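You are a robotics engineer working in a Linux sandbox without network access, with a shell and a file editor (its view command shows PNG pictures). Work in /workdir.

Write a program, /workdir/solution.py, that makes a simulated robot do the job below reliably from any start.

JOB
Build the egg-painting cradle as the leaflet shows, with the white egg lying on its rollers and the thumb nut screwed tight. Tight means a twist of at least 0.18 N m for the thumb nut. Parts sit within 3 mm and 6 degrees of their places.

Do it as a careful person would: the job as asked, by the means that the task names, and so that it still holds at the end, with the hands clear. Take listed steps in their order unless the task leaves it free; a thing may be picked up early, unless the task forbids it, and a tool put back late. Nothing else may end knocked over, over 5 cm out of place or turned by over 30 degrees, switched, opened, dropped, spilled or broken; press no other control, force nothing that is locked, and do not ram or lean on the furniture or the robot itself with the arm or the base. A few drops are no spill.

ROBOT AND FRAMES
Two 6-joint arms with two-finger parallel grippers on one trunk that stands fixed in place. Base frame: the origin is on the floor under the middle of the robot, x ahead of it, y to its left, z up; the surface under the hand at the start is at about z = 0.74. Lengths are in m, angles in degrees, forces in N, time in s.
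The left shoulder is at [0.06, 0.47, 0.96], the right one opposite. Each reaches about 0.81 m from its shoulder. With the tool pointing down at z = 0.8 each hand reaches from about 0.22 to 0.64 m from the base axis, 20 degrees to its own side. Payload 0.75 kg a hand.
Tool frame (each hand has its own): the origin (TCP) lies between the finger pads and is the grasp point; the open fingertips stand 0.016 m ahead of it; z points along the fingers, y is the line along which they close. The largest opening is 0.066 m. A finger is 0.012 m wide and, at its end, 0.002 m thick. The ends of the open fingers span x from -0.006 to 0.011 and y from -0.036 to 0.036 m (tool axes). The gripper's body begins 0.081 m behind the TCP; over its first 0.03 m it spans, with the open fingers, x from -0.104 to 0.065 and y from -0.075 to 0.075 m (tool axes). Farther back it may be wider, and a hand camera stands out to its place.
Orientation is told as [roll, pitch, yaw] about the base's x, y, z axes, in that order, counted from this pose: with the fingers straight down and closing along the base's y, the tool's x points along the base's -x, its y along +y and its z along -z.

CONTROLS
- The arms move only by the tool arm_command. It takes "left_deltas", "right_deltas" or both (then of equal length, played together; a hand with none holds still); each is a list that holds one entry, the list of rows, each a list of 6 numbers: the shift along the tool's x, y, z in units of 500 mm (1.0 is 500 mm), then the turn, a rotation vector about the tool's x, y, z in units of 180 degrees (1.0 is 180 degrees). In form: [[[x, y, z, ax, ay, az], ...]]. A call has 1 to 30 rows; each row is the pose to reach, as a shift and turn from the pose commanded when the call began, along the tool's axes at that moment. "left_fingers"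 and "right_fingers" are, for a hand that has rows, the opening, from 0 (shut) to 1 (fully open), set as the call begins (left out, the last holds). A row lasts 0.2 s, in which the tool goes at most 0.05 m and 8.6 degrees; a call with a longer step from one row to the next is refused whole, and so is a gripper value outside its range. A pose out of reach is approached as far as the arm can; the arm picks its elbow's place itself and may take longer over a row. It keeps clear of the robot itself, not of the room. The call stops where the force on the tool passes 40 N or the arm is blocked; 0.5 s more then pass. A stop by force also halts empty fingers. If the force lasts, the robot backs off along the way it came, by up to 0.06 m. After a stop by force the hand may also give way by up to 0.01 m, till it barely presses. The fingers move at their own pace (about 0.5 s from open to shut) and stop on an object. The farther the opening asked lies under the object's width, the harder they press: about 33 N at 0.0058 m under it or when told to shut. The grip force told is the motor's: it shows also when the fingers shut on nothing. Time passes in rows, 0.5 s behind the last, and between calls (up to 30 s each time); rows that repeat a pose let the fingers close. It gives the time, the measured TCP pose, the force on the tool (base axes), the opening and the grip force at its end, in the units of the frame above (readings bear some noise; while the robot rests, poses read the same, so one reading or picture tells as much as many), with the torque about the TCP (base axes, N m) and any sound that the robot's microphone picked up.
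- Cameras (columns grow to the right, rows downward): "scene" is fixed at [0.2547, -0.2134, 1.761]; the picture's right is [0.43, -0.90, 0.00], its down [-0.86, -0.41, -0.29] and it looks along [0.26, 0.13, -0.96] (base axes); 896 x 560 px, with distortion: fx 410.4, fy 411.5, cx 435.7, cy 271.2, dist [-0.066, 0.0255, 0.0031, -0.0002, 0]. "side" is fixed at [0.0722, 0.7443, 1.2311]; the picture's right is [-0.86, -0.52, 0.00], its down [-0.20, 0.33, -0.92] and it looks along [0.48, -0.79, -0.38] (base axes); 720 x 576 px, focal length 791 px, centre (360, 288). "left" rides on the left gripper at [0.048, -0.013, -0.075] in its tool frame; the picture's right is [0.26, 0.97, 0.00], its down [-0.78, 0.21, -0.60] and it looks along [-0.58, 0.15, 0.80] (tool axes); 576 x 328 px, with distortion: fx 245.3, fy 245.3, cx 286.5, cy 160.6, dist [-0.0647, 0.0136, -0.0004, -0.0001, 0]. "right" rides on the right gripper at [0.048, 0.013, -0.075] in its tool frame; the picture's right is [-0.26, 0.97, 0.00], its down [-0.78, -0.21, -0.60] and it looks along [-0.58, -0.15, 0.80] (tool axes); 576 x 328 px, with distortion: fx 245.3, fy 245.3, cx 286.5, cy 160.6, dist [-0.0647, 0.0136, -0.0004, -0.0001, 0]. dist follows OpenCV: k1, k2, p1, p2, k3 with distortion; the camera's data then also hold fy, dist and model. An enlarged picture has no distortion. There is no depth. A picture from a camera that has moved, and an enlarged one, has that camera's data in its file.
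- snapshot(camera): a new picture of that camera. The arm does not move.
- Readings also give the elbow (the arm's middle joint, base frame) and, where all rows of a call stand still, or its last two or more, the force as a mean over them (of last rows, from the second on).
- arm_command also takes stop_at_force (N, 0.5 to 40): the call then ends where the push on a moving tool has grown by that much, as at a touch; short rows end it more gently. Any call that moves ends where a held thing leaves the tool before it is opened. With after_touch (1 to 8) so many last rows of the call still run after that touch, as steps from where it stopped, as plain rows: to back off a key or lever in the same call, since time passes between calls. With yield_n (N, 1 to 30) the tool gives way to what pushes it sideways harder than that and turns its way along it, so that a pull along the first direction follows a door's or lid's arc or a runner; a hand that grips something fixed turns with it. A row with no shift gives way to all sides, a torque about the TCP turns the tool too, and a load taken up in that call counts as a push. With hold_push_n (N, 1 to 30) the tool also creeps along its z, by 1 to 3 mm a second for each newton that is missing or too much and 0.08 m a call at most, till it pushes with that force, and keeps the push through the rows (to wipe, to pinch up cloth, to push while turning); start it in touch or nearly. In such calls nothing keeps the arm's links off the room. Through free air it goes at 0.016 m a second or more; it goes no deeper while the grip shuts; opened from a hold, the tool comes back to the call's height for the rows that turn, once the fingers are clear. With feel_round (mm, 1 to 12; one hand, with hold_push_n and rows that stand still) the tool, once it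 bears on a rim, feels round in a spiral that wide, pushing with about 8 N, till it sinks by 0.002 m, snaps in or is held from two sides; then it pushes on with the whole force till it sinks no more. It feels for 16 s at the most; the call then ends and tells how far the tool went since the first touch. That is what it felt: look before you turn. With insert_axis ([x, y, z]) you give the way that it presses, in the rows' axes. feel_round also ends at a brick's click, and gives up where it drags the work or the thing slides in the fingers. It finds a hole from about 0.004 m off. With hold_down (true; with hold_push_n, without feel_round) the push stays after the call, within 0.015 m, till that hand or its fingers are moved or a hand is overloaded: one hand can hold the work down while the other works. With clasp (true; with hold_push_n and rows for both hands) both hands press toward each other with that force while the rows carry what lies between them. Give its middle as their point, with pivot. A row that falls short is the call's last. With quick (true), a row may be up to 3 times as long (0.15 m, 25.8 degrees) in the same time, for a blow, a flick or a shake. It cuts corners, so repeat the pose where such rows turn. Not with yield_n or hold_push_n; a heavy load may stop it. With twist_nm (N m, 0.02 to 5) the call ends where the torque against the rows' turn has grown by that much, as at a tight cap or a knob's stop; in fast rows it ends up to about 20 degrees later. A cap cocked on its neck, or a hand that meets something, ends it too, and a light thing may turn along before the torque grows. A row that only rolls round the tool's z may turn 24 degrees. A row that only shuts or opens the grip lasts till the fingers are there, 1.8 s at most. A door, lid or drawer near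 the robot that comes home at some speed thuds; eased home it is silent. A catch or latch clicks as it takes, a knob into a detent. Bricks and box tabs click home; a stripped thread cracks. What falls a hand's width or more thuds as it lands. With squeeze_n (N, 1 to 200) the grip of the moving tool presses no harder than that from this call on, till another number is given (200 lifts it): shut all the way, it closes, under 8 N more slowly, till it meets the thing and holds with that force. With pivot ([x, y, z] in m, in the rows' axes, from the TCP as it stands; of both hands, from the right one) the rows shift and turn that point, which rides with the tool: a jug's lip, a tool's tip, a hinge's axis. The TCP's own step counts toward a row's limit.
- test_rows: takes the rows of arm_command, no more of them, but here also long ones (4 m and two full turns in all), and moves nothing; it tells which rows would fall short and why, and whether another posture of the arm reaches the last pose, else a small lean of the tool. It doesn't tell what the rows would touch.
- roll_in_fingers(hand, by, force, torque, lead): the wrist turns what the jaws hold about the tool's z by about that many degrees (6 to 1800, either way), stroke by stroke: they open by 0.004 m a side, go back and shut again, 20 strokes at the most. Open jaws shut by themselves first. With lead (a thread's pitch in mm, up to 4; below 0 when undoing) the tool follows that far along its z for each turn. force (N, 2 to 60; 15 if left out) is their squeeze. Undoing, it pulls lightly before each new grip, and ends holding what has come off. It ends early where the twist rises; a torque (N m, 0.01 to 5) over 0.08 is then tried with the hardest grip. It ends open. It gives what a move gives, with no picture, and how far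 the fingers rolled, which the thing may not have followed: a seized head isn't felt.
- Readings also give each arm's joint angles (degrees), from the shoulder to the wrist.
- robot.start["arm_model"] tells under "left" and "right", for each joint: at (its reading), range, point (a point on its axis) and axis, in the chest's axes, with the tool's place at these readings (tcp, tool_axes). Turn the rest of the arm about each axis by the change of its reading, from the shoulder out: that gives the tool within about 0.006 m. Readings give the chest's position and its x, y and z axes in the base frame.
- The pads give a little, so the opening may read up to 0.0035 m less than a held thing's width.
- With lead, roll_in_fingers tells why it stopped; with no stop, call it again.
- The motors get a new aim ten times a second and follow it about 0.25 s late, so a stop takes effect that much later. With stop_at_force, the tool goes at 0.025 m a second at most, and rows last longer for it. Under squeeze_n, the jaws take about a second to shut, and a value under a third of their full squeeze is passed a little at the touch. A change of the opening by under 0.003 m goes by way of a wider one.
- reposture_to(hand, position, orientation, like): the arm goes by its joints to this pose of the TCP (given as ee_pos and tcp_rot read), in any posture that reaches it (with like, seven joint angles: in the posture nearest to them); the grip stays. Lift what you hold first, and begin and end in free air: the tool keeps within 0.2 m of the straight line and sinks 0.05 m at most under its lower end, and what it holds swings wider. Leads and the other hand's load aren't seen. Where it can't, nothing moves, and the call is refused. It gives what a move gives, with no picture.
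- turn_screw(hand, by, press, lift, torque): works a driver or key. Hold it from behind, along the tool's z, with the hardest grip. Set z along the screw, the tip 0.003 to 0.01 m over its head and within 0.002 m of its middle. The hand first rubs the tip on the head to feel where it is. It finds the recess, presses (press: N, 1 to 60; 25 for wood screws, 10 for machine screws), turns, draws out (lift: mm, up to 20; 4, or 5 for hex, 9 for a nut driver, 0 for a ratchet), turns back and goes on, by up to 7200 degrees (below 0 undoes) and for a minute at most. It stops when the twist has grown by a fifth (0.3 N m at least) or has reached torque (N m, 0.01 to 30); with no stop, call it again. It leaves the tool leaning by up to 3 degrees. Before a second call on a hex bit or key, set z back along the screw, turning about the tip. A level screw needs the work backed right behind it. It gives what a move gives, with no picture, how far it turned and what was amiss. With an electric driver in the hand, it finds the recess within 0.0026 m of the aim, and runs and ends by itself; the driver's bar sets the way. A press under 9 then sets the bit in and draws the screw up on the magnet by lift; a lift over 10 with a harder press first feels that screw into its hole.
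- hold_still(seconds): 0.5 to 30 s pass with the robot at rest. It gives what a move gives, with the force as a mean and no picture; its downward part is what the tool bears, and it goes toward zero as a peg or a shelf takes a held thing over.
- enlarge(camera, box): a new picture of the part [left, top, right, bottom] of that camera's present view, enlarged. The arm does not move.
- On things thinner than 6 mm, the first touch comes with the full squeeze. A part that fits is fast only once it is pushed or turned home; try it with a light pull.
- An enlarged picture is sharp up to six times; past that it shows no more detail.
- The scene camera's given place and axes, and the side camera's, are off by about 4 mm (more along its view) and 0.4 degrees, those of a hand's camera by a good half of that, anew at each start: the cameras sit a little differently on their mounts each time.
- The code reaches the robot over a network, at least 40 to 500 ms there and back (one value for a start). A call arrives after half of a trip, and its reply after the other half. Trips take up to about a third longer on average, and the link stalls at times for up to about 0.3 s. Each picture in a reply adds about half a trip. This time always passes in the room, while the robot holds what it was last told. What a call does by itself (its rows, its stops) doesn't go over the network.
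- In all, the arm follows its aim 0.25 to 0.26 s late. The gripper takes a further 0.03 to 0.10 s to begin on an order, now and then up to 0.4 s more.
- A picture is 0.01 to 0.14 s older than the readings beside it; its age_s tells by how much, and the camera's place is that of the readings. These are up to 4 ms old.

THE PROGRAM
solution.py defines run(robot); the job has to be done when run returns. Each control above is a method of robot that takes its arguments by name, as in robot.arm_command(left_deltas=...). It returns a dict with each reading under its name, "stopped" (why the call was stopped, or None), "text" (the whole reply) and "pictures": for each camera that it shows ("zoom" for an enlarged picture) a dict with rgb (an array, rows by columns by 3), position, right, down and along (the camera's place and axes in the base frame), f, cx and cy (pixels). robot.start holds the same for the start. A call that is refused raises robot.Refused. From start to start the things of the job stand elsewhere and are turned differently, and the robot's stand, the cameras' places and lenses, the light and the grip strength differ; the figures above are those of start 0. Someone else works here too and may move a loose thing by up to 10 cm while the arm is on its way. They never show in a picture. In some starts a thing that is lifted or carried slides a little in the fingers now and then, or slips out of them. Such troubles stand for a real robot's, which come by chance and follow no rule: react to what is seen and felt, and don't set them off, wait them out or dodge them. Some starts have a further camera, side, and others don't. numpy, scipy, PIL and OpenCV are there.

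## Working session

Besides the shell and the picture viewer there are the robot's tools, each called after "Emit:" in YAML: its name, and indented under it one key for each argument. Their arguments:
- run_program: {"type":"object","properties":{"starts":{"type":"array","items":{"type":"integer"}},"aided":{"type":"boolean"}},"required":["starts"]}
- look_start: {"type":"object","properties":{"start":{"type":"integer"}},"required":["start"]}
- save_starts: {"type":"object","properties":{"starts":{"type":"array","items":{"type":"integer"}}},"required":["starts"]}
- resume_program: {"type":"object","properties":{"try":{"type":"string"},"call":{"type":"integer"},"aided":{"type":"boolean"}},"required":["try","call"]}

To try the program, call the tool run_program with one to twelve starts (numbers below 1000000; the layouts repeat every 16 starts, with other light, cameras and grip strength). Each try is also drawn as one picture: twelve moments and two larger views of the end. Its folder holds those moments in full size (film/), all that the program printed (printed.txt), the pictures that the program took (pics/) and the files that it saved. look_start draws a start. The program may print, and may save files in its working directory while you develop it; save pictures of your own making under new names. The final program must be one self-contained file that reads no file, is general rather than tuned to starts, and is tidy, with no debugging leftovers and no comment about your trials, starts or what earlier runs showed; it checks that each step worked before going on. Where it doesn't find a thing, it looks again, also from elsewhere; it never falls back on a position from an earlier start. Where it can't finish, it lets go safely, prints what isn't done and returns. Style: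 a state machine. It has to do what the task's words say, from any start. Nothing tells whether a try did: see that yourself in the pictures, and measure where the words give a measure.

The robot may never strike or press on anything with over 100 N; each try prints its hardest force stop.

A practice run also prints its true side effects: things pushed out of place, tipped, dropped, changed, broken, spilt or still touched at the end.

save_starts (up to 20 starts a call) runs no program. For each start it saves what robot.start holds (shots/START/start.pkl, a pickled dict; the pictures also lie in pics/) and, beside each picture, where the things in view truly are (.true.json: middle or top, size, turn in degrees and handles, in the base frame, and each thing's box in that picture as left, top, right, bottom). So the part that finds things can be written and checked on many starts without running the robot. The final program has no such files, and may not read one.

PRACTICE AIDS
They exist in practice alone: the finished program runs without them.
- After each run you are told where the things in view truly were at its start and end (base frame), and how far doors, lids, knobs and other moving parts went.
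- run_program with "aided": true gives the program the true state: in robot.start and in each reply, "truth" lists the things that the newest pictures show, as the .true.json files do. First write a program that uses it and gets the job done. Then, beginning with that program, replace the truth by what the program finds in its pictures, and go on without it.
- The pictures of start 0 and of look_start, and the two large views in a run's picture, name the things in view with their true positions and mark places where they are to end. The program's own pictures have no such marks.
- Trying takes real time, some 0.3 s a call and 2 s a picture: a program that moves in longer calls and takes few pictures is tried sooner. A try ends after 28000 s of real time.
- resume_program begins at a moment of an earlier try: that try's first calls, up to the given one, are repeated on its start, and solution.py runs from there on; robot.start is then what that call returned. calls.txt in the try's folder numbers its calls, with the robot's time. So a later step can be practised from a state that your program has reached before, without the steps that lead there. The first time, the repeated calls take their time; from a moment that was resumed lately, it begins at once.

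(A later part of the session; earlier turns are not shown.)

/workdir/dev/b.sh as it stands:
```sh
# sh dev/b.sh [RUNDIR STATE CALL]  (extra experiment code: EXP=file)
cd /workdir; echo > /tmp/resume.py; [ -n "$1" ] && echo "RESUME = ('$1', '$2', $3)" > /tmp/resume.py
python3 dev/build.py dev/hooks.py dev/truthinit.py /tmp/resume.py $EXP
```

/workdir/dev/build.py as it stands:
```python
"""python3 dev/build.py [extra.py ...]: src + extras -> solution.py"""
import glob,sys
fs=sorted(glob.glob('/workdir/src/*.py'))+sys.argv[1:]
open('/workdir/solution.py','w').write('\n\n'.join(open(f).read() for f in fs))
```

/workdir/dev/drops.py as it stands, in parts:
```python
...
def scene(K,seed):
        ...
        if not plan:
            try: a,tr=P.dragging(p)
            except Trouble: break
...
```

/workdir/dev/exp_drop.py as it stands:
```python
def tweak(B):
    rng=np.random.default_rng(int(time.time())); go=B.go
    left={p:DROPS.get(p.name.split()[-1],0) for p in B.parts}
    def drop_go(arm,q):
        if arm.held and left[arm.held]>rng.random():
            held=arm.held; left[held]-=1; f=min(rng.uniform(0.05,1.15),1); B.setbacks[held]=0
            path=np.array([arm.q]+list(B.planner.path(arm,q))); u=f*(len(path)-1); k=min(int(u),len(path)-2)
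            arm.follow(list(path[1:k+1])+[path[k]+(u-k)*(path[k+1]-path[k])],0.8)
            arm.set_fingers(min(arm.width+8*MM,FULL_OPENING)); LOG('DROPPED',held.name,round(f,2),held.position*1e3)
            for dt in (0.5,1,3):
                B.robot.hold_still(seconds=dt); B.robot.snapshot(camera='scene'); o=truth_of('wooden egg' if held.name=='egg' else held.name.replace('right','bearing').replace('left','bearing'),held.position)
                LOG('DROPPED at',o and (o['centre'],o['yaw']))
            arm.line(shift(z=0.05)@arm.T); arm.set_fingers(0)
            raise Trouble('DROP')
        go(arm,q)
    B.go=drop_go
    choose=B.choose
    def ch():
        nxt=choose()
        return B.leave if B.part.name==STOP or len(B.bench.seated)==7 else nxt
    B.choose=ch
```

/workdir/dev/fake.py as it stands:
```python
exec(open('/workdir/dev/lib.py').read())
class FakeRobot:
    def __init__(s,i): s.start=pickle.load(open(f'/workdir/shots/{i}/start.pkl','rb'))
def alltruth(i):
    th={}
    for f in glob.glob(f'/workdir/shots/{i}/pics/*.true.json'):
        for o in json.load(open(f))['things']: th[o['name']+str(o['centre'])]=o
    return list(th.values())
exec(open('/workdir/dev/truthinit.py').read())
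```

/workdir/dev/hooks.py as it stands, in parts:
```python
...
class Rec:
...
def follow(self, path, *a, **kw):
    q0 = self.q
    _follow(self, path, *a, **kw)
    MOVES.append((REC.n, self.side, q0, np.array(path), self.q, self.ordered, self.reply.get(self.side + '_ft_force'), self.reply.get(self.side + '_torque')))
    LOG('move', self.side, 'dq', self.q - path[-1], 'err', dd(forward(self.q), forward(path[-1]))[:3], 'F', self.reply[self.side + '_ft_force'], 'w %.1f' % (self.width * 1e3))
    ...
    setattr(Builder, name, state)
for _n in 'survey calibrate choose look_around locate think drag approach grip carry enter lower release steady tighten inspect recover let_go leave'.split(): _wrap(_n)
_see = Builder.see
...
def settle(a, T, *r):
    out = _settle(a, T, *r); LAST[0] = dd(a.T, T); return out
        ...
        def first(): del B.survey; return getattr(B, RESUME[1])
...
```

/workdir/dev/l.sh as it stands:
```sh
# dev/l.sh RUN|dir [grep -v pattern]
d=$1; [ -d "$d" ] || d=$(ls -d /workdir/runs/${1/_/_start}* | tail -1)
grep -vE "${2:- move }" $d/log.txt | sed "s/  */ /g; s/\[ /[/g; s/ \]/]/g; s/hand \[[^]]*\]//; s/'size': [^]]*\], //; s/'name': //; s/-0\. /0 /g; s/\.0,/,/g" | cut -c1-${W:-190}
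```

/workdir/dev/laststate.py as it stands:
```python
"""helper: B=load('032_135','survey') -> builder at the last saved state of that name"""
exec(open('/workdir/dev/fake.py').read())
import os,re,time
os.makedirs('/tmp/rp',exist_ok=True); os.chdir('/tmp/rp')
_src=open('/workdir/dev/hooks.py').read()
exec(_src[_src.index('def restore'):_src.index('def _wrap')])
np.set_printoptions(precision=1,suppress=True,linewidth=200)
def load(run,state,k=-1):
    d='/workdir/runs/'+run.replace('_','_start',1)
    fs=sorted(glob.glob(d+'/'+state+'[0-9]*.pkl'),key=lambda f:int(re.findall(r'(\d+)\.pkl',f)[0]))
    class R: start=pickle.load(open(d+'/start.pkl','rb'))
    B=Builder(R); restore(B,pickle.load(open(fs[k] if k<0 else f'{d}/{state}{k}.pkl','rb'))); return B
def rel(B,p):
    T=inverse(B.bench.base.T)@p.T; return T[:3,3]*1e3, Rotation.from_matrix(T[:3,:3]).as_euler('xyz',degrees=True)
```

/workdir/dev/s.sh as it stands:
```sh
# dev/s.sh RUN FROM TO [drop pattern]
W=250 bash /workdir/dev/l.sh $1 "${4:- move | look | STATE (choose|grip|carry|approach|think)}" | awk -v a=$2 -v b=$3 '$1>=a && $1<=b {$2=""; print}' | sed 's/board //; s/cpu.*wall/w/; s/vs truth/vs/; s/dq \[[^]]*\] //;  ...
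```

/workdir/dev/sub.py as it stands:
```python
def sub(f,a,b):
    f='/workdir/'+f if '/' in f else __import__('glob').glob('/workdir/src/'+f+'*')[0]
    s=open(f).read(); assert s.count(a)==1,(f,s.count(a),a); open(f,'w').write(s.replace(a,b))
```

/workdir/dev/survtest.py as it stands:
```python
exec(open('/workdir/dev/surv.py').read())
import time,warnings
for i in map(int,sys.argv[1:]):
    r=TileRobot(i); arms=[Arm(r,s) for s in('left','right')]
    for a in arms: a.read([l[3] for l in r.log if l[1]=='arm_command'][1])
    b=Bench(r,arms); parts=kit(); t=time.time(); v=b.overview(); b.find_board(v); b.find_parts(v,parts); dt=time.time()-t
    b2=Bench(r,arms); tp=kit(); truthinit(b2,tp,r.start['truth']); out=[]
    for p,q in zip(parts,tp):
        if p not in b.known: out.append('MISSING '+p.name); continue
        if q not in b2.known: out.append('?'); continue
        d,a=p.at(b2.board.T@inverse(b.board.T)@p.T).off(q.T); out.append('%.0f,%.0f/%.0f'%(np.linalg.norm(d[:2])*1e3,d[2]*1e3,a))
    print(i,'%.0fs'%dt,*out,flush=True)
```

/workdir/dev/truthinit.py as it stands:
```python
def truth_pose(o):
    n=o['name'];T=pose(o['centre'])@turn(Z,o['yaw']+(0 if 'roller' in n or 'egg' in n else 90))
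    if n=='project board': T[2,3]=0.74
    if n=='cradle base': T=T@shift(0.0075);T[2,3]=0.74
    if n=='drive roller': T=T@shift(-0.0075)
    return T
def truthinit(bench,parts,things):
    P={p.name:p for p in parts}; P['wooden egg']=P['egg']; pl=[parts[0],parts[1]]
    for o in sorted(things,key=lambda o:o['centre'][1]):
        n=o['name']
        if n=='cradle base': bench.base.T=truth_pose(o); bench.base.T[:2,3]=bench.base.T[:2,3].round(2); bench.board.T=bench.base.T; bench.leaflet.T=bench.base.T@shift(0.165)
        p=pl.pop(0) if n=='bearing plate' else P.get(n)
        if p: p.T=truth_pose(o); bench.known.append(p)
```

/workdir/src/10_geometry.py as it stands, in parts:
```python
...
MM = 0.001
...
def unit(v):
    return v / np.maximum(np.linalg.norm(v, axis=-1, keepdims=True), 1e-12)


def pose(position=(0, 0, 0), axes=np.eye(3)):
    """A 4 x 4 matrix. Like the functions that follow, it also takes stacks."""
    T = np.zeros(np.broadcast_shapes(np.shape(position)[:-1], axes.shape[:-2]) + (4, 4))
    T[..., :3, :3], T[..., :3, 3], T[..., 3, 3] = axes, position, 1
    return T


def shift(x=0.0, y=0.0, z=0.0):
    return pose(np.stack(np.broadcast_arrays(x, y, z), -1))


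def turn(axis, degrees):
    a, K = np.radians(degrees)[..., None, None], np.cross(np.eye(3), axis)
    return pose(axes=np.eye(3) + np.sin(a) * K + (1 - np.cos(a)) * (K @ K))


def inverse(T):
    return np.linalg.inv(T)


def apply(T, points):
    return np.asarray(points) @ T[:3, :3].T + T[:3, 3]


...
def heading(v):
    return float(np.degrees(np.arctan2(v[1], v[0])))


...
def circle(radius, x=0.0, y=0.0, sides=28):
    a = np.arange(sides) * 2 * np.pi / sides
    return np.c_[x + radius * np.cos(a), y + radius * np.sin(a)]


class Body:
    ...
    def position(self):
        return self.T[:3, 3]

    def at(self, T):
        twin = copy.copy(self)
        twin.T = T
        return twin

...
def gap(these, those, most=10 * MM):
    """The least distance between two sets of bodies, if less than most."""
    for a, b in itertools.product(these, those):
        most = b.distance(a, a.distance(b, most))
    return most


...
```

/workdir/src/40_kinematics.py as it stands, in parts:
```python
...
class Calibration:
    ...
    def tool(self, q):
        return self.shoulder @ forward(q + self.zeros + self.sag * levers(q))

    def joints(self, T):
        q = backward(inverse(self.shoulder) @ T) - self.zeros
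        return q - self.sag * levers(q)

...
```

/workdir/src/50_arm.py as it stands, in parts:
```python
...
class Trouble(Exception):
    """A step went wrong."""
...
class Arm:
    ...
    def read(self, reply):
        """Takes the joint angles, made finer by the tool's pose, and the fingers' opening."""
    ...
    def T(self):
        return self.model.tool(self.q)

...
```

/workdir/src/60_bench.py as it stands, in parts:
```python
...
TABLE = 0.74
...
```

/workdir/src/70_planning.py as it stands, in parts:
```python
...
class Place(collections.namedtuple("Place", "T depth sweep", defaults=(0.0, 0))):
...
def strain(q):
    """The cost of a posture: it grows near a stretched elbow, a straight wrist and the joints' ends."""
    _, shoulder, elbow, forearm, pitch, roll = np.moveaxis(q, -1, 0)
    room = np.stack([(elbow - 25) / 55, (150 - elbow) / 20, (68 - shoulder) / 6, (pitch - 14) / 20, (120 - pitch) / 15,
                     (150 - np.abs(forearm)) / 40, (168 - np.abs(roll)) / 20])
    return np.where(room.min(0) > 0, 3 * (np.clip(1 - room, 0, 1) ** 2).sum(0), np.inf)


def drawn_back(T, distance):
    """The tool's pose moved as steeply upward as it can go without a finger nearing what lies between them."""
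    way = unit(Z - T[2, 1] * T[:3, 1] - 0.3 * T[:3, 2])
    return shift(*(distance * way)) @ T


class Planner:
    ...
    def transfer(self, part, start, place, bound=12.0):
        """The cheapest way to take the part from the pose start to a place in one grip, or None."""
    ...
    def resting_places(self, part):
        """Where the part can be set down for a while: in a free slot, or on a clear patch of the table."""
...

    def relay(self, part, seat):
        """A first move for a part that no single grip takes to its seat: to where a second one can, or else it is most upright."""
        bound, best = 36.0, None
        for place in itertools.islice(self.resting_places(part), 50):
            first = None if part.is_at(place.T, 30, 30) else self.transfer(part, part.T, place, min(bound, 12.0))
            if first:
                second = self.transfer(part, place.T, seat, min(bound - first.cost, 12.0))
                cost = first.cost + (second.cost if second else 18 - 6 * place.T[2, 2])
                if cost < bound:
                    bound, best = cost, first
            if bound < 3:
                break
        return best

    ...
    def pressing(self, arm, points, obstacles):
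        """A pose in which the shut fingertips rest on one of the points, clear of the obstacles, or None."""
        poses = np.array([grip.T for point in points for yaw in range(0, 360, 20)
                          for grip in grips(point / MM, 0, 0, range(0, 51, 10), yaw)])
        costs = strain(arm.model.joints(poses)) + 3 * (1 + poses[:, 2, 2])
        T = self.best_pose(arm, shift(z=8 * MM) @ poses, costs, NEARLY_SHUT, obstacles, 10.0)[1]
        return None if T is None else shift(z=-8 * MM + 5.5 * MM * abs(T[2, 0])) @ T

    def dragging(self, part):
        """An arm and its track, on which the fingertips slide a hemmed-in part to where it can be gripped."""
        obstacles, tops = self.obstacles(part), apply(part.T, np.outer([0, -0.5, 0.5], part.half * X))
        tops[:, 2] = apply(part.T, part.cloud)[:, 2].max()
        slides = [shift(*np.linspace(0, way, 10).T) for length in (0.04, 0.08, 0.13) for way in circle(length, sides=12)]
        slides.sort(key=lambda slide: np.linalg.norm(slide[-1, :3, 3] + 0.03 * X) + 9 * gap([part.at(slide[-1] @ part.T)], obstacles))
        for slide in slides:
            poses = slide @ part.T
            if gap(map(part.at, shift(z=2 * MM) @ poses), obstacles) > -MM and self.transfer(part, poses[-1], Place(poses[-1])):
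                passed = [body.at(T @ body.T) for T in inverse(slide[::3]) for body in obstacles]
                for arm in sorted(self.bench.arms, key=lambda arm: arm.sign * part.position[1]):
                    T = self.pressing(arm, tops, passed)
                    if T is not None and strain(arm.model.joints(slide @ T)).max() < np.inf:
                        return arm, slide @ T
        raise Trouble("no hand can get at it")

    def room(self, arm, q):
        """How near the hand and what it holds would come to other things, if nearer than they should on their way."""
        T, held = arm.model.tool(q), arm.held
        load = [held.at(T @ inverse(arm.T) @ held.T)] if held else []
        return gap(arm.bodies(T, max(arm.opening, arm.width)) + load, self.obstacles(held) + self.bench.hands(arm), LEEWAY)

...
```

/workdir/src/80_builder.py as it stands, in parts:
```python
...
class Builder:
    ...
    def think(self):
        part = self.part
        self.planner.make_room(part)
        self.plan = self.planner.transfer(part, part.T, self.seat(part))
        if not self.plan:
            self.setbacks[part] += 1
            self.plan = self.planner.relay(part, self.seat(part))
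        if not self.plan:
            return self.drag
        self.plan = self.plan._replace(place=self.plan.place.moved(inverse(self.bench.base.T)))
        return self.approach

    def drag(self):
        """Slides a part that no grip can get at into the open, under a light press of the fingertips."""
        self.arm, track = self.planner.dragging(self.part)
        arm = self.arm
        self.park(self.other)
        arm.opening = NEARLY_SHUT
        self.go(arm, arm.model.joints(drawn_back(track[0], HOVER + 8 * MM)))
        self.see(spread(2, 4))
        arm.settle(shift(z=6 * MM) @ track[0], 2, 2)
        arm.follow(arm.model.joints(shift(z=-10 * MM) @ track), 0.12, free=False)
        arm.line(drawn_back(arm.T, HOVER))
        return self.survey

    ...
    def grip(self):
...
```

```bash
cd /workdir && cat > /tmp/t2.py <<'E'
import sys; sys.argv=['',0,0]
__name__='x'
exec(open('/workdir/dev/drops.py').read())
b,P,p,tag=scene(0,1016); seat=Place(b.base.T@p.seat,p.depth,p.sweep)
def f(pl): return pl and '%s w%.0f %.1f'%(pl.arm.side[0],pl.grip.width*1e3,pl.cost) or '-'
for it in range(2):
    rows=[]
    for place in itertools.islice(P.resting_places(p),41):
        rows.append(f(P.transfer(p,p.T,place))+'>'+f(P.transfer(p,place.T,seat)))
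    print(*['%d %s'%(k,r) for k,r in enumerate(rows) if r!='->-'],sep=' | ')
    pl=P.relay(p,seat); print(f(pl),(pl.place.T*100).round()[:3]); p.T=pl.place.T
E
OPENBLAS_NUM_THREADS=1 python3 /tmp/t2.py; grep -h " plan " runs/03[12]_*/log.txt | awk '{print $(NF-8)}' >/dev/null; for r in runs/03[12]_*; do grep -E " plan |DROPPED [rl].* plate|STATE choose .* roller" $r/log.txt | sed -n '1,/roller/p' | sed -E 's/.*DROPPED (.).*/\nD\1/; s/.* plan ([0-9.]+) (.).* w ([0-9]+) .*\[(.*)\]$/\2 w\3 \1 (\4)/; s/.*STATE.*//; s/  */ /g' | tr '\n' ' '; echo; done
```

```text
0 ->l w8 1.2 | 1 ->r w8 0.6 | 2 ->r w8 0.6 | 3 ->r w8 0.6 | 4 ->r w8 0.6 | 5 ->r w8 0.6 | 6 ->r w8 0.6 | 7 ->r w8 0.6 | 8 ->r w8 0.6 | 9 ->r w8 0.4 | 10 ->r w8 0.4 | 11 ->r w8 0.4 | 12 ->r w8 0.4 | 13 ->r w8 0.4 | 14 ->r w8 0.4 | 15 ->r w8 0.4 | 16 ->r w8 0.4 | 17 ->r w8 0.6 | 18 ->r w8 0.7 | 19 ->r w8 0.7 | 20 ->r w8 1.5 | 21 ->r w8 0.9 | 23 ->r w8 0.7 | 24 ->r w8 0.7 | 25 l w40 3.0>- | 29 l w40 3.0>- | 33 ->l w8 1.1 | 34 ->l w8 1.1 | 35 ->l w8 1.1 | 36 ->l w8 1.1 | 37 ->l w8 1.1 | 38 ->l w8 1.1 | 39 ->l w8 1.1 | 40 ->l w8 1.1
l w40 1.9 [[-71.   0. -71.  32.]
 [-71.  -0.  71.  38.]
 [  0. 100.   0.  74.]]
0 ->l w8 1.2 | 1 ->r w8 0.6 | 2 ->r w8 0.6 | 3 ->r w8 0.6 | 4 ->r w8 0.6 | 5 ->r w8 0.6 | 6 ->r w8 0.6 | 7 ->r w8 0.6 | 8 ->r w8 0.6 | 9 ->r w8 0.4 | 10 ->r w8 0.4 | 11 ->r w8 0.4 | 12 ->r w8 0.4 | 13 ->r w8 0.4 | 14 ->r w8 0.4 | 15 ->r w8 0.4 | 16 ->r w8 0.4 | 17 ->r w8 0.6 | 18 ->r w8 0.7 | 19 ->r w8 0.7 | 20 ->r w8 1.5 | 21 ->r w8 0.9 | 23 ->r w8 0.7 | 24 ->r w8 0.7 | 25 l w40 3.0>- | 29 l w40 3.0>- | 33 ->l w8 1.1 | 34 ->l w8 1.1 | 35 ->l w8 1.1 | 36 ->l w8 1.1 | 37 ->l w8 1.1 | 38 ->l w8 1.1 | 39 ->l w8 1.1 | 40 ->l w8 1.1
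l w40 1.7 [[  -0.    0. -100.   32.]
 [-100.   -0.    0.   38.]
 [   0.  100.    0.   74.]]
l w8 2.75 (-15. -50. 43.)  Dr r w46 3.69 (-15. -50. 43.) l w8 0.45 (-15. 50. 43.)  Dl l w8 0.36 (-15. 50. 43.) r w6 3.42 ( 2. 0. 63.)  
l w8 1.19 (-15. -50. 43.)  Dr l w8 1.45 (-15. -50. 43.) l w8 0.14 (-15. 50. 43.) r w6 2.36 ( 2. -0. 63.)  
l w8 1.16 (-15. 50. 43.)  Dr 
l w8 1.08 (-227. 73. 29.)  Dr r w8 1.35 (-15. -50. 43.) l w46 4.78 (-15. 50. 43.)  Dl l w8 1.71 (-227. 73. 32.) r w8 0.89 (-15. 50. 43.) r w6 0.94 ( 2. 0. 63.)  
l w8 0.99 (-262. 168. 29.) r w8 1.53 (-15. -50. 43.)  Dr r w8 1.50 (-15. -50. 43.) l w8 1.95 (-15. 50. 43.) r w34 2.93 ( 2. 0. 63.)  
l w8 0.50 (-15. 50. 43.)  Dr l w8 0.50 (-15. 50. 43.) r w8 1.29 (-15. -50. 43.) l w8 0.52 (-15. 50. 43.)  Dl l w46 5.21 (-162. 406. 4.) l w46 3.69 (-15. 50. 43.) r w6 1.29 ( 2. 0. 63.)  
l w8 2.84 (-15. -50. 43.)  Dr l w8 2.16 (-210. -21. 32.) r w8 0.88 (-15. -50. 43.) l w8 0.44 (-15. 50. 43.)  Dl l w46 4.95 (-15. 50. 43.) r w6 4.32 ( 2. 0. 63.)  
l w8 3.86 (-15. -50. 43.)  Dr r w8 1.57 (-15. -50. 43.) l w8 0.45 (-15. 50. 43.)  Dl r w6 6.25 (-217. 118. 11.)  
l w8 1.32 (-15. -50. 43.)  Dr r w46 3.82 (-15. -50. 43.) l w8 0.19 (-15. 50. 43.)  Dl l w8 0.19 (-15. 50. 43.) r w6 2.45 ( 2. 0. 63.)  
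l w8 2.58 (-15. -50. 43.)  Dr l w8 1.58 (-215. 116. 32.) r w8 1.42 (-15. -50. 43.) l w8 0.40 (-15. 50. 43.)  Dl l w8 1.92 (-215. 115. 32.) l w8 0.59 (-15. 50. 43.) r w6 3.72 ( 2. -0. 63.)  
l w8 0.47 (-218. 164. 29.)  Dr r w46 5.07 (-15. -50. 43.) l w8 1.00 (-15. 50. 43.)  Dl l w8 1.07 (-15. 50. 43.) r w6 1.68 ( 2. 0. 63.)  
l w8 1.21 (-15. -50. 43.) l w8 0.14 (-15. 50. 43.)  Dl l w8 0.14 (-15. 50. 43.) r w6 2.31 ( 2. -0. 63.)  
l w8 1.17 (-15. 50. 43.)  Dr r w8 0.57 (-15. -50. 43.) l w8 1.18 (-15. 50. 43.)  Dl l w46 3.67 (-15. 50. 43.) r w6 0.73 ( 2. 0. 63.)  
l w8 0.48 (-15. 50. 43.)  Dr l w8 0.49 (-15. 50. 43.) r w8 1.46 (-15. -50. 43.) l w8 0.57 (-15. 50. 43.)  Dl l w8 0.53 (-15. 50. 43.) r w6 1.41 ( 2. 0. 63.)  
```

```bash
cd /workdir && python3 - <<'E'
exec(open('/workdir/dev/sub.py').read())
sub('70',"for place in itertools.islice(self.resting_places(part), 50):","for count, place in enumerate(self.resting_places(part)):")
sub('70',"            if bound < 3:\n","            if bound < 3 + (count / 30) ** 2:\n")
E
export OPENBLAS_NUM_THREADS=1 SHOW=0; python3 dev/drops.py 0 1 1016 & python3 dev/survtest.py 17 18 19 20 21 22 23 25 26 27 28 31; wait; for s in 135 143 147 150; do ls runs/032_start$s/survey*.pkl | sed 's/.*survey//' | sort -n | tail -6 | tr '\n' ' '; echo; done; sed -n '/^def run/,$p' dev/hooks.py | tail -14
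```

```text
17 14s 0,0/1 0,0/1 1,-1/0 0,-1/1 0,2/3 1,6/42 1,-4/1
1016 L 10 rest 1 [-5. 58.] -4 w40/1.9 w40/1.7 w40/1.7 w40/1.7
right plate 0 of 1 22 s, worst 0
18 10s 0,-0/1 0,-0/1 1,1/1 3,-6/1 0,1/1 1,0/1 2,0/177
19 10s 0,0/1 0,-0/1 3,-5/1 0,0/0 0,1/2 0,0/1 1,1/179
20 11s 1,-1/0 1,-1/1 1,-5/0 1,-1/0 0,1/2 0,1/1 1,-0/180
21 12s 2,-7/0 1,-1/1 0,0/0 1,-0/0 0,1/0 0,1/1 1,0/179
22 13s 0,-0/1 0,-0/1 2,-5/1 1,-5/0 1,2/2 0,-0/1 0,-0/179
23 11s 0,-0/1 0,-1/1 1,0/1 1,3/4 3,1/175 1,-0/2 1,0/29
25 12s 0,-0/0 0,-0/0 2,-5/0 1,1/5 1,1/0 0,1/1 1,1/178
26 10s 0,-0/1 0,-0/1 2,-5/1 1,2/5 0,1/1 0,1/1 0,0/179
27 11s 0,-0/0 0,0/0 0,0/0 1,0/0 0,2/1 0,-0/2 1,0/178
28 10s 0,0/0 0,0/0 1,0/0 1,0/0 0,0/2 1,-0/0 1,0/179
31 10s 0,0/0 0,0/0 2,-3/9 1,-1/1 0,0/3 0,-0/1 2,0/180
431.pkl 546.pkl 559.pkl 571.pkl 583.pkl 595.pkl 
517.pkl 566.pkl 579.pkl 591.pkl 603.pkl 615.pkl 
510.pkl 550.pkl 563.pkl 575.pkl 587.pkl 599.pkl 
553.pkl 644.pkl 657.pkl 669.pkl 681.pkl 693.pkl 
    if RESUME:
        restore(B, pickle.load(open('/workdir/runs/%s/%s%d.pkl' % RESUME, 'rb')))
        for a in B.arms: a.reply = now
        def first(): del B.survey; return getattr(B, RESUME[1])
        B.survey = first
    if 'tweak' in globals(): tweak(B)
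    try: B.run()
    finally: dump()
_refit = Bench.refit
def refit(s, views, bodies, poses, *a):
    r = _refit(s, views, bodies, poses, *a)
    if 1 < len(poses) < 9 and bodies[0] in s.known: LOG('refit', bodies[0].name, *['%.2f/%.0f/%.1f' % (sh, bodies[0].off(T)[1], T[2, 3] * 1e3) for sh, T in r])
    return r
Bench.refit = refit
```

```bash
cd /workdir && grep -n "def heading" -A3 src/*.py dev/lib.py; python3 - <<'E'
exec(open('/workdir/dev/sub.py').read())
sub('70','''    def relay(self, part, seat):
        """A first move for a part that no single grip takes to its seat: to where a second one can, or else it is most upright."""
''','''    def onward(self, part, T, seat):
        """The cost of taking the part from T to its seat; if one grip won't do, a guess by how nearly it is or can be set upright."""
        plan = self.transfer(part, T, seat)
        if plan:
            return plan.cost
        upright = shift(*T[:2, 3], TABLE + part.half[2]) @ turn(Z, np.degrees(np.arctan2(T[1, 0], T[0, 0])))
        return 20 - 6 * T[2, 2] - 3 * bool(self.transfer(part, T, Place(upright)))

    def relay(self, part, seat):
        """A first move for a part that no single grip takes to its seat, or None."""
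''')
sub('70','''            if first:
                second = self.transfer(part, place.T, seat, min(bound - first.cost, 12.0))
                cost = first.cost + (second.cost if second else 18 - 6 * place.T[2, 2])
                if cost < bound:
                    bound, best = cost, first
''','''            cost = first.cost + self.onward(part, place.T, seat) if first else np.inf
            if cost < bound:
                bound, best = cost, first
''')
E
export OPENBLAS_NUM_THREADS=1 SHOW=0; python3 dev/drops.py 0 1 1016 & python3 dev/drops.py 5 2 1017 1033; wait; cat > /tmp/exp.py <<'E'
def tweak(B):
    choose=B.choose
    def ch():
        nxt=choose()
        return B.leave if len(B.bench.seated)==6 else nxt
    B.choose=ch
E
EXP=/tmp/exp.py sh dev/b.sh 032_start135 survey 546
```

```text
src/10_geometry.py:51:def heading(v):
src/10_geometry.py-52-    return float(np.degrees(np.arctan2(v[1], v[0])))
src/10_geometry.py-53-
src/10_geometry.py-54-
1016 L 10 rest 1 [-5. 58.] -4 w40/1.9 w46/6.7 S0.6
right plate 1 of 1 28 s, worst 0
1017 L 15 rest 2 [-34.   6.] -4 Dr[-40.   0.   0.] w10/3.6 S2.7
1033 L 9 rest 2 [-34. -68.] -4 Dr[-40.   0.   0.] w10/3.2 S3.3
pen guide 2 of 2 92 s, worst 10
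```

```bash
cd /workdir && grep -n "heading" src/*.py; python3 - <<'E'
exec(open('/workdir/dev/sub.py').read())
sub('70',"np.degrees(np.arctan2(T[1, 0], T[0, 0]))","heading(T[:3, 0])")
E
EXP=/tmp/exp.py sh dev/b.sh 032_start135 survey 546
```

```text
src/10_geometry.py:51:def heading(v):
```

Emit:
resume_program:
  try: "032_start135"
  call: 546
  aided: true

```text
start 135: the program ran to its end; ended at 1364 s after 155 calls; force stops 0; side effects: none; picture: runs/033_start135/film.png
truly, at the start (base frame, m): bearing plate middle [0.59, 0.245, 0.777], turned -90.0 degrees; bearing plate middle [0.59, 0.185, 0.777], turned -90.0 degrees; plain roller middle [0.679, -0.118, 0.751], turned 93.0 degrees; drive roller middle [0.379, -0.021, 0.753], turned -7.0 degrees; wooden egg middle [0.492, 0.27, 0.768], turned 82.0 degrees; pen guide middle [0.485, -0.13, 0.751], turned -90.0 degrees; thumb nut middle [0.424, -0.256, 0.75], turned -14.0 degrees; cradle base middle [0.532, 0.03, 0.815], turned -90.0 degrees; project board middle [0.54, 0.03, 0.754], turned -90.0 degrees
truly, at the end (base frame, m): bearing plate middle [0.525, 0.08, 0.784], turned -90.0 degrees; bearing plate middle [0.525, -0.02, 0.784], turned -90.0 degrees; plain roller middle [0.543, 0.031, 0.804], turned -90.0 degrees; drive roller middle [0.508, 0.023, 0.804], turned -90.0 degrees; wooden egg middle [0.525, 0.03, 0.83], turned -90.0 degrees; pen guide middle [0.563, 0.03, 0.871], turned -90.0 degrees; thumb nut middle [0.424, -0.257, 0.75], turned -15.0 degrees; egg-shaped soap middle [0.47, 0.69, 0.749], turned -170.0 degrees
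Not done: the thumb nut isn't in its place; the thumb nut isn't tight
```

```bash
cd /workdir && bash dev/s.sh 033_135 0 70 " look | refit| shut" | head -70
```

```text
0 STATE survey pen guide w 706
1 move right err [1.0 0.0 -1.7] F [-0.8, 0.1, -0.8] w 9.9
4 found [536.8 31.7 740.] ('thumb nut', [418, -255, 750.0]) ('pen guide', [509, -74, 751.0])
4 STATE choose pen guide w 720
4 STATE locate pen guide w 720
5 move right err [-1.2 -0.9 0.4] F [-2.3, -0.5, -0.9] w 9.9
13 off [-50.0 -105.4 -119.9] 1.0 w 66.1 vs [-4.5 2.3 0.0] 90
13 STATE think pen guide w 742
13 STATE drag pen guide w 788
14 move right err [1.0 1.3 1.6] F [-0.3, 0.3, 0.0] w 4.2
17 off [-51.3 -105.4 -119.7] 1.1 w 4.2 vs [-4.7 2.1 0.2] 90
18 move right err [1.3 1.9 1.2] F [4.6, 5.8, -0.6] w 4.2
19 move right err [-0.4 -0.5 -1.6] F [-2.6, -1.9, -1.5] w 4.2
20 move right err [2.1 0.2 3.0] F [1.3, 0.2, -0.7] w 4.2
21 move right err [-0.2 -0.3 -0.9] F [-0.7, 0.1, -1.4] w 4.2
21 STATE survey pen guide w 820
22 move right err [-0.0 0.0 -0.7] F [-2.1, 0.3, -2.2] w 4.2
25 found [536.8 31.7 740.] ('thumb nut', [418, -255, 750.0]) ('pen guide', [505, -82, 750.0])
25 STATE choose pen guide w 830
25 STATE locate pen guide w 830
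26 move right err [0.1 -0.0 -0.3] F [1.3, 0.5, 0.0] w 4.2
34 off [-53.4 -113.6 -119.9] 10.2 w 65.7 vs [-4.0 2.1 0.0] 90
34 STATE think pen guide w 851
34 STATE drag pen guide w 894
35 move right err [1.3 0.4 0.8] F [-1.7, -2.6, -0.8] w 3.4
38 off [-54.5 -114.8 -119.4] 10.1 w 3.4 vs [-4.7 1.4 0.5] 90
39 move right err [1.8 0.5 0.6] F [3.5, 3.4, -1.3] w 3.4
40 move right err [0.0 -0.5 2.9] F [1.1, 1.9, -0.5] w 3.4
41 move right err [-1.3 -0.8 -0.0] F [0.9, 0.6, -1.2] w 3.4
41 STATE survey pen guide w 932
42 move right err [1.0 -0.7 -1.0] F [1.3, -0.7, -0.6] w 3.4
45 found [536.8 31.7 740.] ('thumb nut', [418, -255, 750.0]) ('pen guide', [498, -93, 751.0])
45 STATE choose pen guide w 945
45 STATE locate pen guide w 945
46 move right err [-0.3 -0.9 0.8] F [-2, 0.7, -1.3] w 3.4
54 off [-60.3 -124.9 -119.6] 24.0 w 66.1 vs [-3.9 1.8 0.3] 90
54 STATE think pen guide w 975
54 plan 1.6 right [40. 62. 44. -3. 73. 64.] w 24 [0. 0. -1.] [-216. -32. 5.]
54 STATE approach pen guide w 984
55 move right err [0.0 -0.2 1.9] F [-4.5, -4.5, -1.1] w 38.0
59 off [-60.5 -124.6 -119.1] 23.9 w 38.0 vs [-4.0 2.0 0.8] 90
59 STATE grip pen guide w 1008
60 move right err [0.4 0.3 1.4] F [-2.7, -1.4, 0.0] w 38.0
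61 move right err [-0.6 0.0 -3.8] F [9.9, 9, -2.5] w 38.0
62 move right err [0.1 -0.0 -0.0] F [8.7, 8.2, -1.5] w 38.0
64 move right err [-1.0 -1.4 -7.2] F [5.6, 5.1, -2.2] w 23.2
64 STATE carry pen guide w 1020
67 off [-62.6 -126.6 -95.7] 24.0 w 23.2 vs [-3.9 1.7 0.2] 90
69 move right err [0.7 -0.5 3.1] F [-2.4, -4.4, 0.1] w 23.2
70 move left err [-2.3 0.9 0.8] F [-0.5, 1.8, -1.2] w 52.1
```

```bash
cd /workdir && cat > /tmp/t.py <<'E'
exec(open('/workdir/dev/laststate.py').read())
log,looks,moves=pickle.load(open('/workdir/runs/033_start135/log.pkl','rb'))
B=load('033_135','survey',21); a=B.arms[1]
for m in moves:
    if m[0] in (20,40):
        for q in (m[2],m[3][0],m[3][-1],m[4]):
            T=inverse(B.bench.base.T)@a.model.tool(q); print(m[0],apply(T,[.0025,0,.017])*1e3,T[:3,2]*10,T[:3,1]*10,q)
E
OPENBLAS_NUM_THREADS=1 python3 /tmp/t.py; python3 dev/ov.py 033_135 17 38
```

```text
Traceback (most recent call last):
  File "/tmp/t.py", line 3, in <module>
    B=load('033_135','survey',21); a=B.arms[1]
  File "<string>", line 12, in load
FileNotFoundError: [Errno 2] No such file or directory: '/workdir/runs/033_start135/survey21.pkl'
```

View /tmp/m.png

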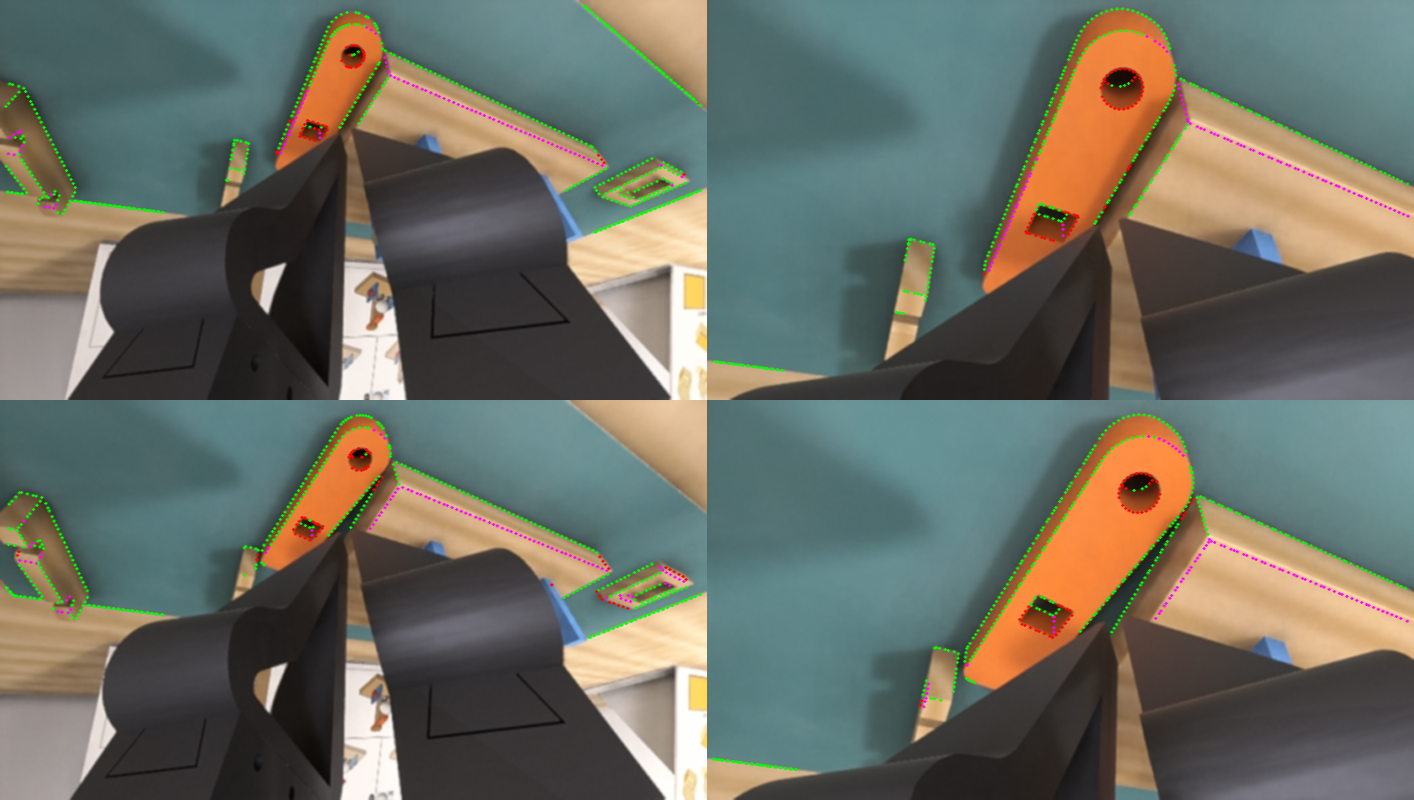

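```bash
cd /workdir && sed -i "s/'survey',21/'survey',567/" /tmp/t.py; OPENBLAS_NUM_THREADS=1 python3 /tmp/t.py
```

```text
20 [ -54.7 -105.2   22.5] [ 2.6  2.2 -9.4] [-6.4  7.7  0. ] [44.3 45.5 77.1 -4.4 36.6  4.5]
20 [ -54.2 -104.7    8.1] [ 2.6  2.2 -9.4] [-6.4  7.7  0. ] [44.4 47.2 77.  -4.8 35.   5. ]
20 [ -94.2 -104.7    8.1] [ 2.6  2.2 -9.4] [-6.4  7.7  0. ] [47.7 42.6 86.3 -7.1 30.4 10.2]
20 [ -92.  -104.4   11.1] [ 2.7  2.2 -9.4] [-6.4  7.7  0. ] [47.5 42.4 86.2 -7.1 30.3 10.1]
40 [ -54.8 -108.    25. ] [ 2.7  2.2 -9.4] [-6.3  7.7 -0. ] [44.3 44.7 78.2 -5.3 36.   5.8]
40 [ -56.8 -108.6    8.3] [ 2.6  2.2 -9.4] [-6.4  7.7 -0. ] [44.3 46.4 78.5 -5.  34.3  5.4]
40 [ -96.8 -108.3    8.3] [ 2.6  2.2 -9.4] [-6.4  7.7 -0. ] [47.7 42.  87.6 -7.4 29.8 10.6]
40 [ -96.6 -108.8   11.2] [ 2.7  2.2 -9.4] [-6.4  7.7  0. ] [47.6 41.4 88.2 -7.5 29.3 10.8]
```

```bash
cd /workdir && python3 - <<'E'
exec(open('/workdir/dev/sub.py').read())
s=open('/workdir/src/70_planning.py').read()
old=s[s.index("    def dragging(self, part):"):s.index("    def room(self, arm, q):")]
sub('70',old,'''    def pushing(self, part):
        """An arm and its track, on which the fingertips push a hemmed-in part to where it can be gripped."""
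        obstacles, cloud = self.obstacles(part), apply(part.T, part.cloud) - part.position
        ways = np.pad(np.vstack([circle(length, sides=12) for length in (0.04, 0.08, 0.13)]), ((0, 0), (0, 1)))
        for way in sorted(ways, key=lambda way: np.linalg.norm(way + 0.03 * X) + 9 * gap([part.at(pose(way) @ part.T)], obstacles)):
            slide = pose(np.linspace(0, way, 10))
            poses = slide @ part.T
            if gap(map(part.at, shift(z=2 * MM) @ poses), obstacles) < -MM or not self.transfer(part, poses[-1], Place(poses[-1])):
                continue
            rear = (cloud @ unit(way))[np.abs(cloud @ np.cross(Z, unit(way))) < 8 * MM].min()
            behind = part.position + np.outer(rear - MM * np.array([7, 12]), unit(way)) + (cloud[:, 2].min() + 1.5 * MM) * Z
            passed = [body.at(T @ body.T) for T in inverse(slide[::3]) for body in obstacles]
            for arm in sorted(self.bench.arms, key=lambda arm: arm.sign * part.position[1]):
                T = self.pressing(arm, behind, passed + [part.at(shift(z=8 * MM) @ part.T)])
                if T is not None and strain(arm.model.joints(slide @ T)).max() < np.inf:
                    return arm, slide @ T
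        raise Trouble("no hand can get at it")

''')
sub('80',"return self.drag","return self.push")
sub('80','''    def drag(self):
        """Slides a part that no grip can get at into the open, under a light press of the fingertips."""
        self.arm, track = self.planner.dragging(self.part)''','''    def push(self):
        """Slides a part that no grip can get at into the open."""
        self.arm, track = self.planner.pushing(self.part)''')
sub('80','''        arm.settle(shift(z=6 * MM) @ track[0], 2, 2)
        arm.follow(arm.model.joints(shift(z=-10 * MM) @ track), 0.12, free=False)
''','''        arm.settle(drawn_back(track[0], 12 * MM), 2, 2)
        arm.follow(arm.model.joints(track), 0.12, free=False)
''')
E
sed -i 's/P.dragging/P.pushing/' dev/drops.py; sed -i 's/think drag approach/think push approach/' dev/hooks.py
export OPENBLAS_NUM_THREADS=1 SHOW=0; (python3 dev/drops.py 5 7 1010 1016 1017 1019 1030 1033 1047; python3 dev/drops.py 4 1 1039) > /tmp/a.txt 2>&1 & (python3 dev/drops.py 0 3 1019 1042 1048;  python3 dev/drops.py 1 5 1009 1017 1041 1042 1048; python3 dev/drops.py 6 2 1024 1032) > /tmp/b.txt 2>&1; wait; cat /tmp/a.txt /tmp/b.txt; EXP=/tmp/exp.py sh dev/b.sh 032_start135 survey 546
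```

```text
Still running in the background as job /tmp/bash_jobs.1000/5a563c93d5e2 (pid 10803).
```

Emit:
resume_program:
  try: "032_start135"
  call: 546
  aided: true

```text
start 135: the program ran to its end; ended at 1240 s after 101 calls; force stops 0; side effects: none; picture: runs/034_start135/film.png
truly, at the start (base frame, m): bearing plate middle [0.59, 0.245, 0.777], turned -90.0 degrees; bearing plate middle [0.59, 0.185, 0.777], turned -90.0 degrees; plain roller middle [0.679, -0.118, 0.751], turned 93.0 degrees; drive roller middle [0.379, -0.021, 0.753], turned -7.0 degrees; wooden egg middle [0.492, 0.27, 0.768], turned 82.0 degrees; pen guide middle [0.485, -0.13, 0.751], turned -90.0 degrees; thumb nut middle [0.424, -0.256, 0.75], turned -14.0 degrees; cradle base middle [0.532, 0.03, 0.815], turned -90.0 degrees; project board middle [0.54, 0.03, 0.754], turned -90.0 degrees
truly, at the end (base frame, m): bearing plate middle [0.525, 0.08, 0.784], turned -90.0 degrees; bearing plate middle [0.525, -0.02, 0.784], turned -90.0 degrees; plain roller middle [0.542, 0.03, 0.804], turned -90.0 degrees; drive roller middle [0.508, 0.022, 0.804], turned -90.0 degrees; wooden egg middle [0.525, 0.029, 0.83], turned -90.0 degrees; pen guide middle [0.562, 0.03, 0.871], turned -89.0 degrees; thumb nut middle [0.424, -0.256, 0.75], turned -14.0 degrees; egg-shaped soap middle [0.47, 0.69, 0.749], turned -170.0 degrees
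Not done: the thumb nut isn't in its place; the thumb nut isn't tight
```

```bash
cd /workdir && bash dev/s.sh 034_135 10 45 " look | refit| shut" | head -40
```

```text
13 off [-50.0 -105.4 -119.9] 1.1 w 66.1 vs [-4.5 2.3 0.0] 90
13 STATE think pen guide w 47
13 STATE push pen guide w 89
15 move right err [2.4 0.9 1.4] F [10.9, 6.1, -0.5] w 4.2
19 off [-49.9 -105.3 -121.3] 2.1 w 4.2 vs [-4.4 2.3 -1.3] 90
20 move right err [-0.5 -0.6 -2.4] F [-1, -0.7, -0.7] w 4.2
22 move right err [2.0 0.9 4.0] F [-3.4, -2.5, 0.5] w 4.2
23 move right err [-0.9 0.6 -1.3] F [7.7, 6.1, -1.6] w 4.2
23 STATE survey pen guide w 131
24 move right err [-0.0 -0.6 -0.3] F [3.2, 0.1, 1.0] w 4.2
27 found [536.8 31.7 740.] ('thumb nut', [418, -255, 750.0]) ('pen guide', [475, -72, 757.0])
27 STATE choose pen guide w 147
27 STATE locate pen guide w 147
28 move right err [0.4 1.5 1.2] F [-2.6, -1.2, -1.5] w 4.2
36 off [-82.7 -103.2 -119.6] 3.5 w 65.7 vs [-4.4 2.5 0.3] 90
36 STATE think pen guide w 171
36 plan 4.0 right [64. 50. 91. -84. 48. 131.] w 24 [0.8 0. -0.5] [22. 0. 131.]
36 STATE approach pen guide w 171
38 move right err [-0.1 -0.1 0.6] F [1.4, 4.5, -2.9] w 37.6
42 off [-82.8 -103.2 -119.6] 3.5 w 37.6 vs [-4.3 2.5 0.3] 89
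42 STATE grip pen guide w 187
43 move right err [1.1 -1.0 3.0] F [-0.9, -1.2, -0.7] w 37.6
44 move right err [1.3 1.7 2.4] F [0.1, -1.3, -0.6] w 37.6
45 move right err [0.8 1. 1.7] F [0.3, 0.4, -0.9] w 37.6
```

```bash
cat /tmp/a.txt /tmp/b.txt
```

```text
1010 L 11 rest 0 [  2. -71.] 12
1016 L 10 rest 0 [-0. 26.] -4
1017 L 15 rest 2 [-34.   6.] -4
1019 L 5 rest 0 [ -33. -107.] 3 Dr[-40.   0.   0.] S1.7
1030 L 5 rest 0 [  -8. -106.] 1 Dr[-40.   0.   0.] S2.0
1033 L 9 rest 2 [-34. -68.] -4
1047 L 2 rest 0 [ -4. -76.] 1 Dr[-40.   0.   0.] S2.7
pen guide 3 of 7 258 s, worst 85
1039 L 8 rest 0 [-5. 84.] 33 Dl[-40.   0.  -0.] S3.8
egg 1 of 1 45 s, worst 44
1019 L 5 rest 1 [49. 62.] 1 Dl[-35. -20.   0.] w40/6.5 w46/4.4 S0.1
1042 L 12 rest 1 [ 4. 48.] 170 Dl[-69. -40.   0.] w40/3.5 S4.1
1048 L 11 rest 1 [ 15. -52.] 66 Dr[-40.   0.   0.] w40/2.5 S3.8
right plate 3 of 3 89 s, worst 33
1009 L 11 rest 1 [-20.  61.] -7 Dl[-35. -20.   0.] w46/4.1 S1.0
1017 L 15 rest 3 [14. 75.] 49 Dl[-35. -20.   0.] w8/3.7 S0.8
1041 L 14 rest 1 [ 7. 78.] 51 w40/3.3 S3.8
1042 L 12 rest 1 [-34.  28.] 2 Dl[-35. -20.   0.] w40/7.2 S5.2
1048 L 11 rest 1 [-19.  54.] -8 Dl[-35. -20.   0.] w46/4.5 S1.0
left plate 5 of 5 113 s, worst 32
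1024 L 8 rest 1 [  63. -159.] -52 Dr[-40.   0.  -0.] S5.2
1032 L 6 rest 0 [47. 39.] 56
thumb nut 1 of 2 385 s, worst 239
```

```bash
cd /workdir
(echo "DROPS={'egg':0,'roller':0,'plate':0.4,'guide':2.2,'nut':2.6}; STOP=''"; cat dev/exp_drop.py) > /tmp/exp.py; EXP=/tmp/exp.py sh dev/b.sh
```

```text
(no output)
```

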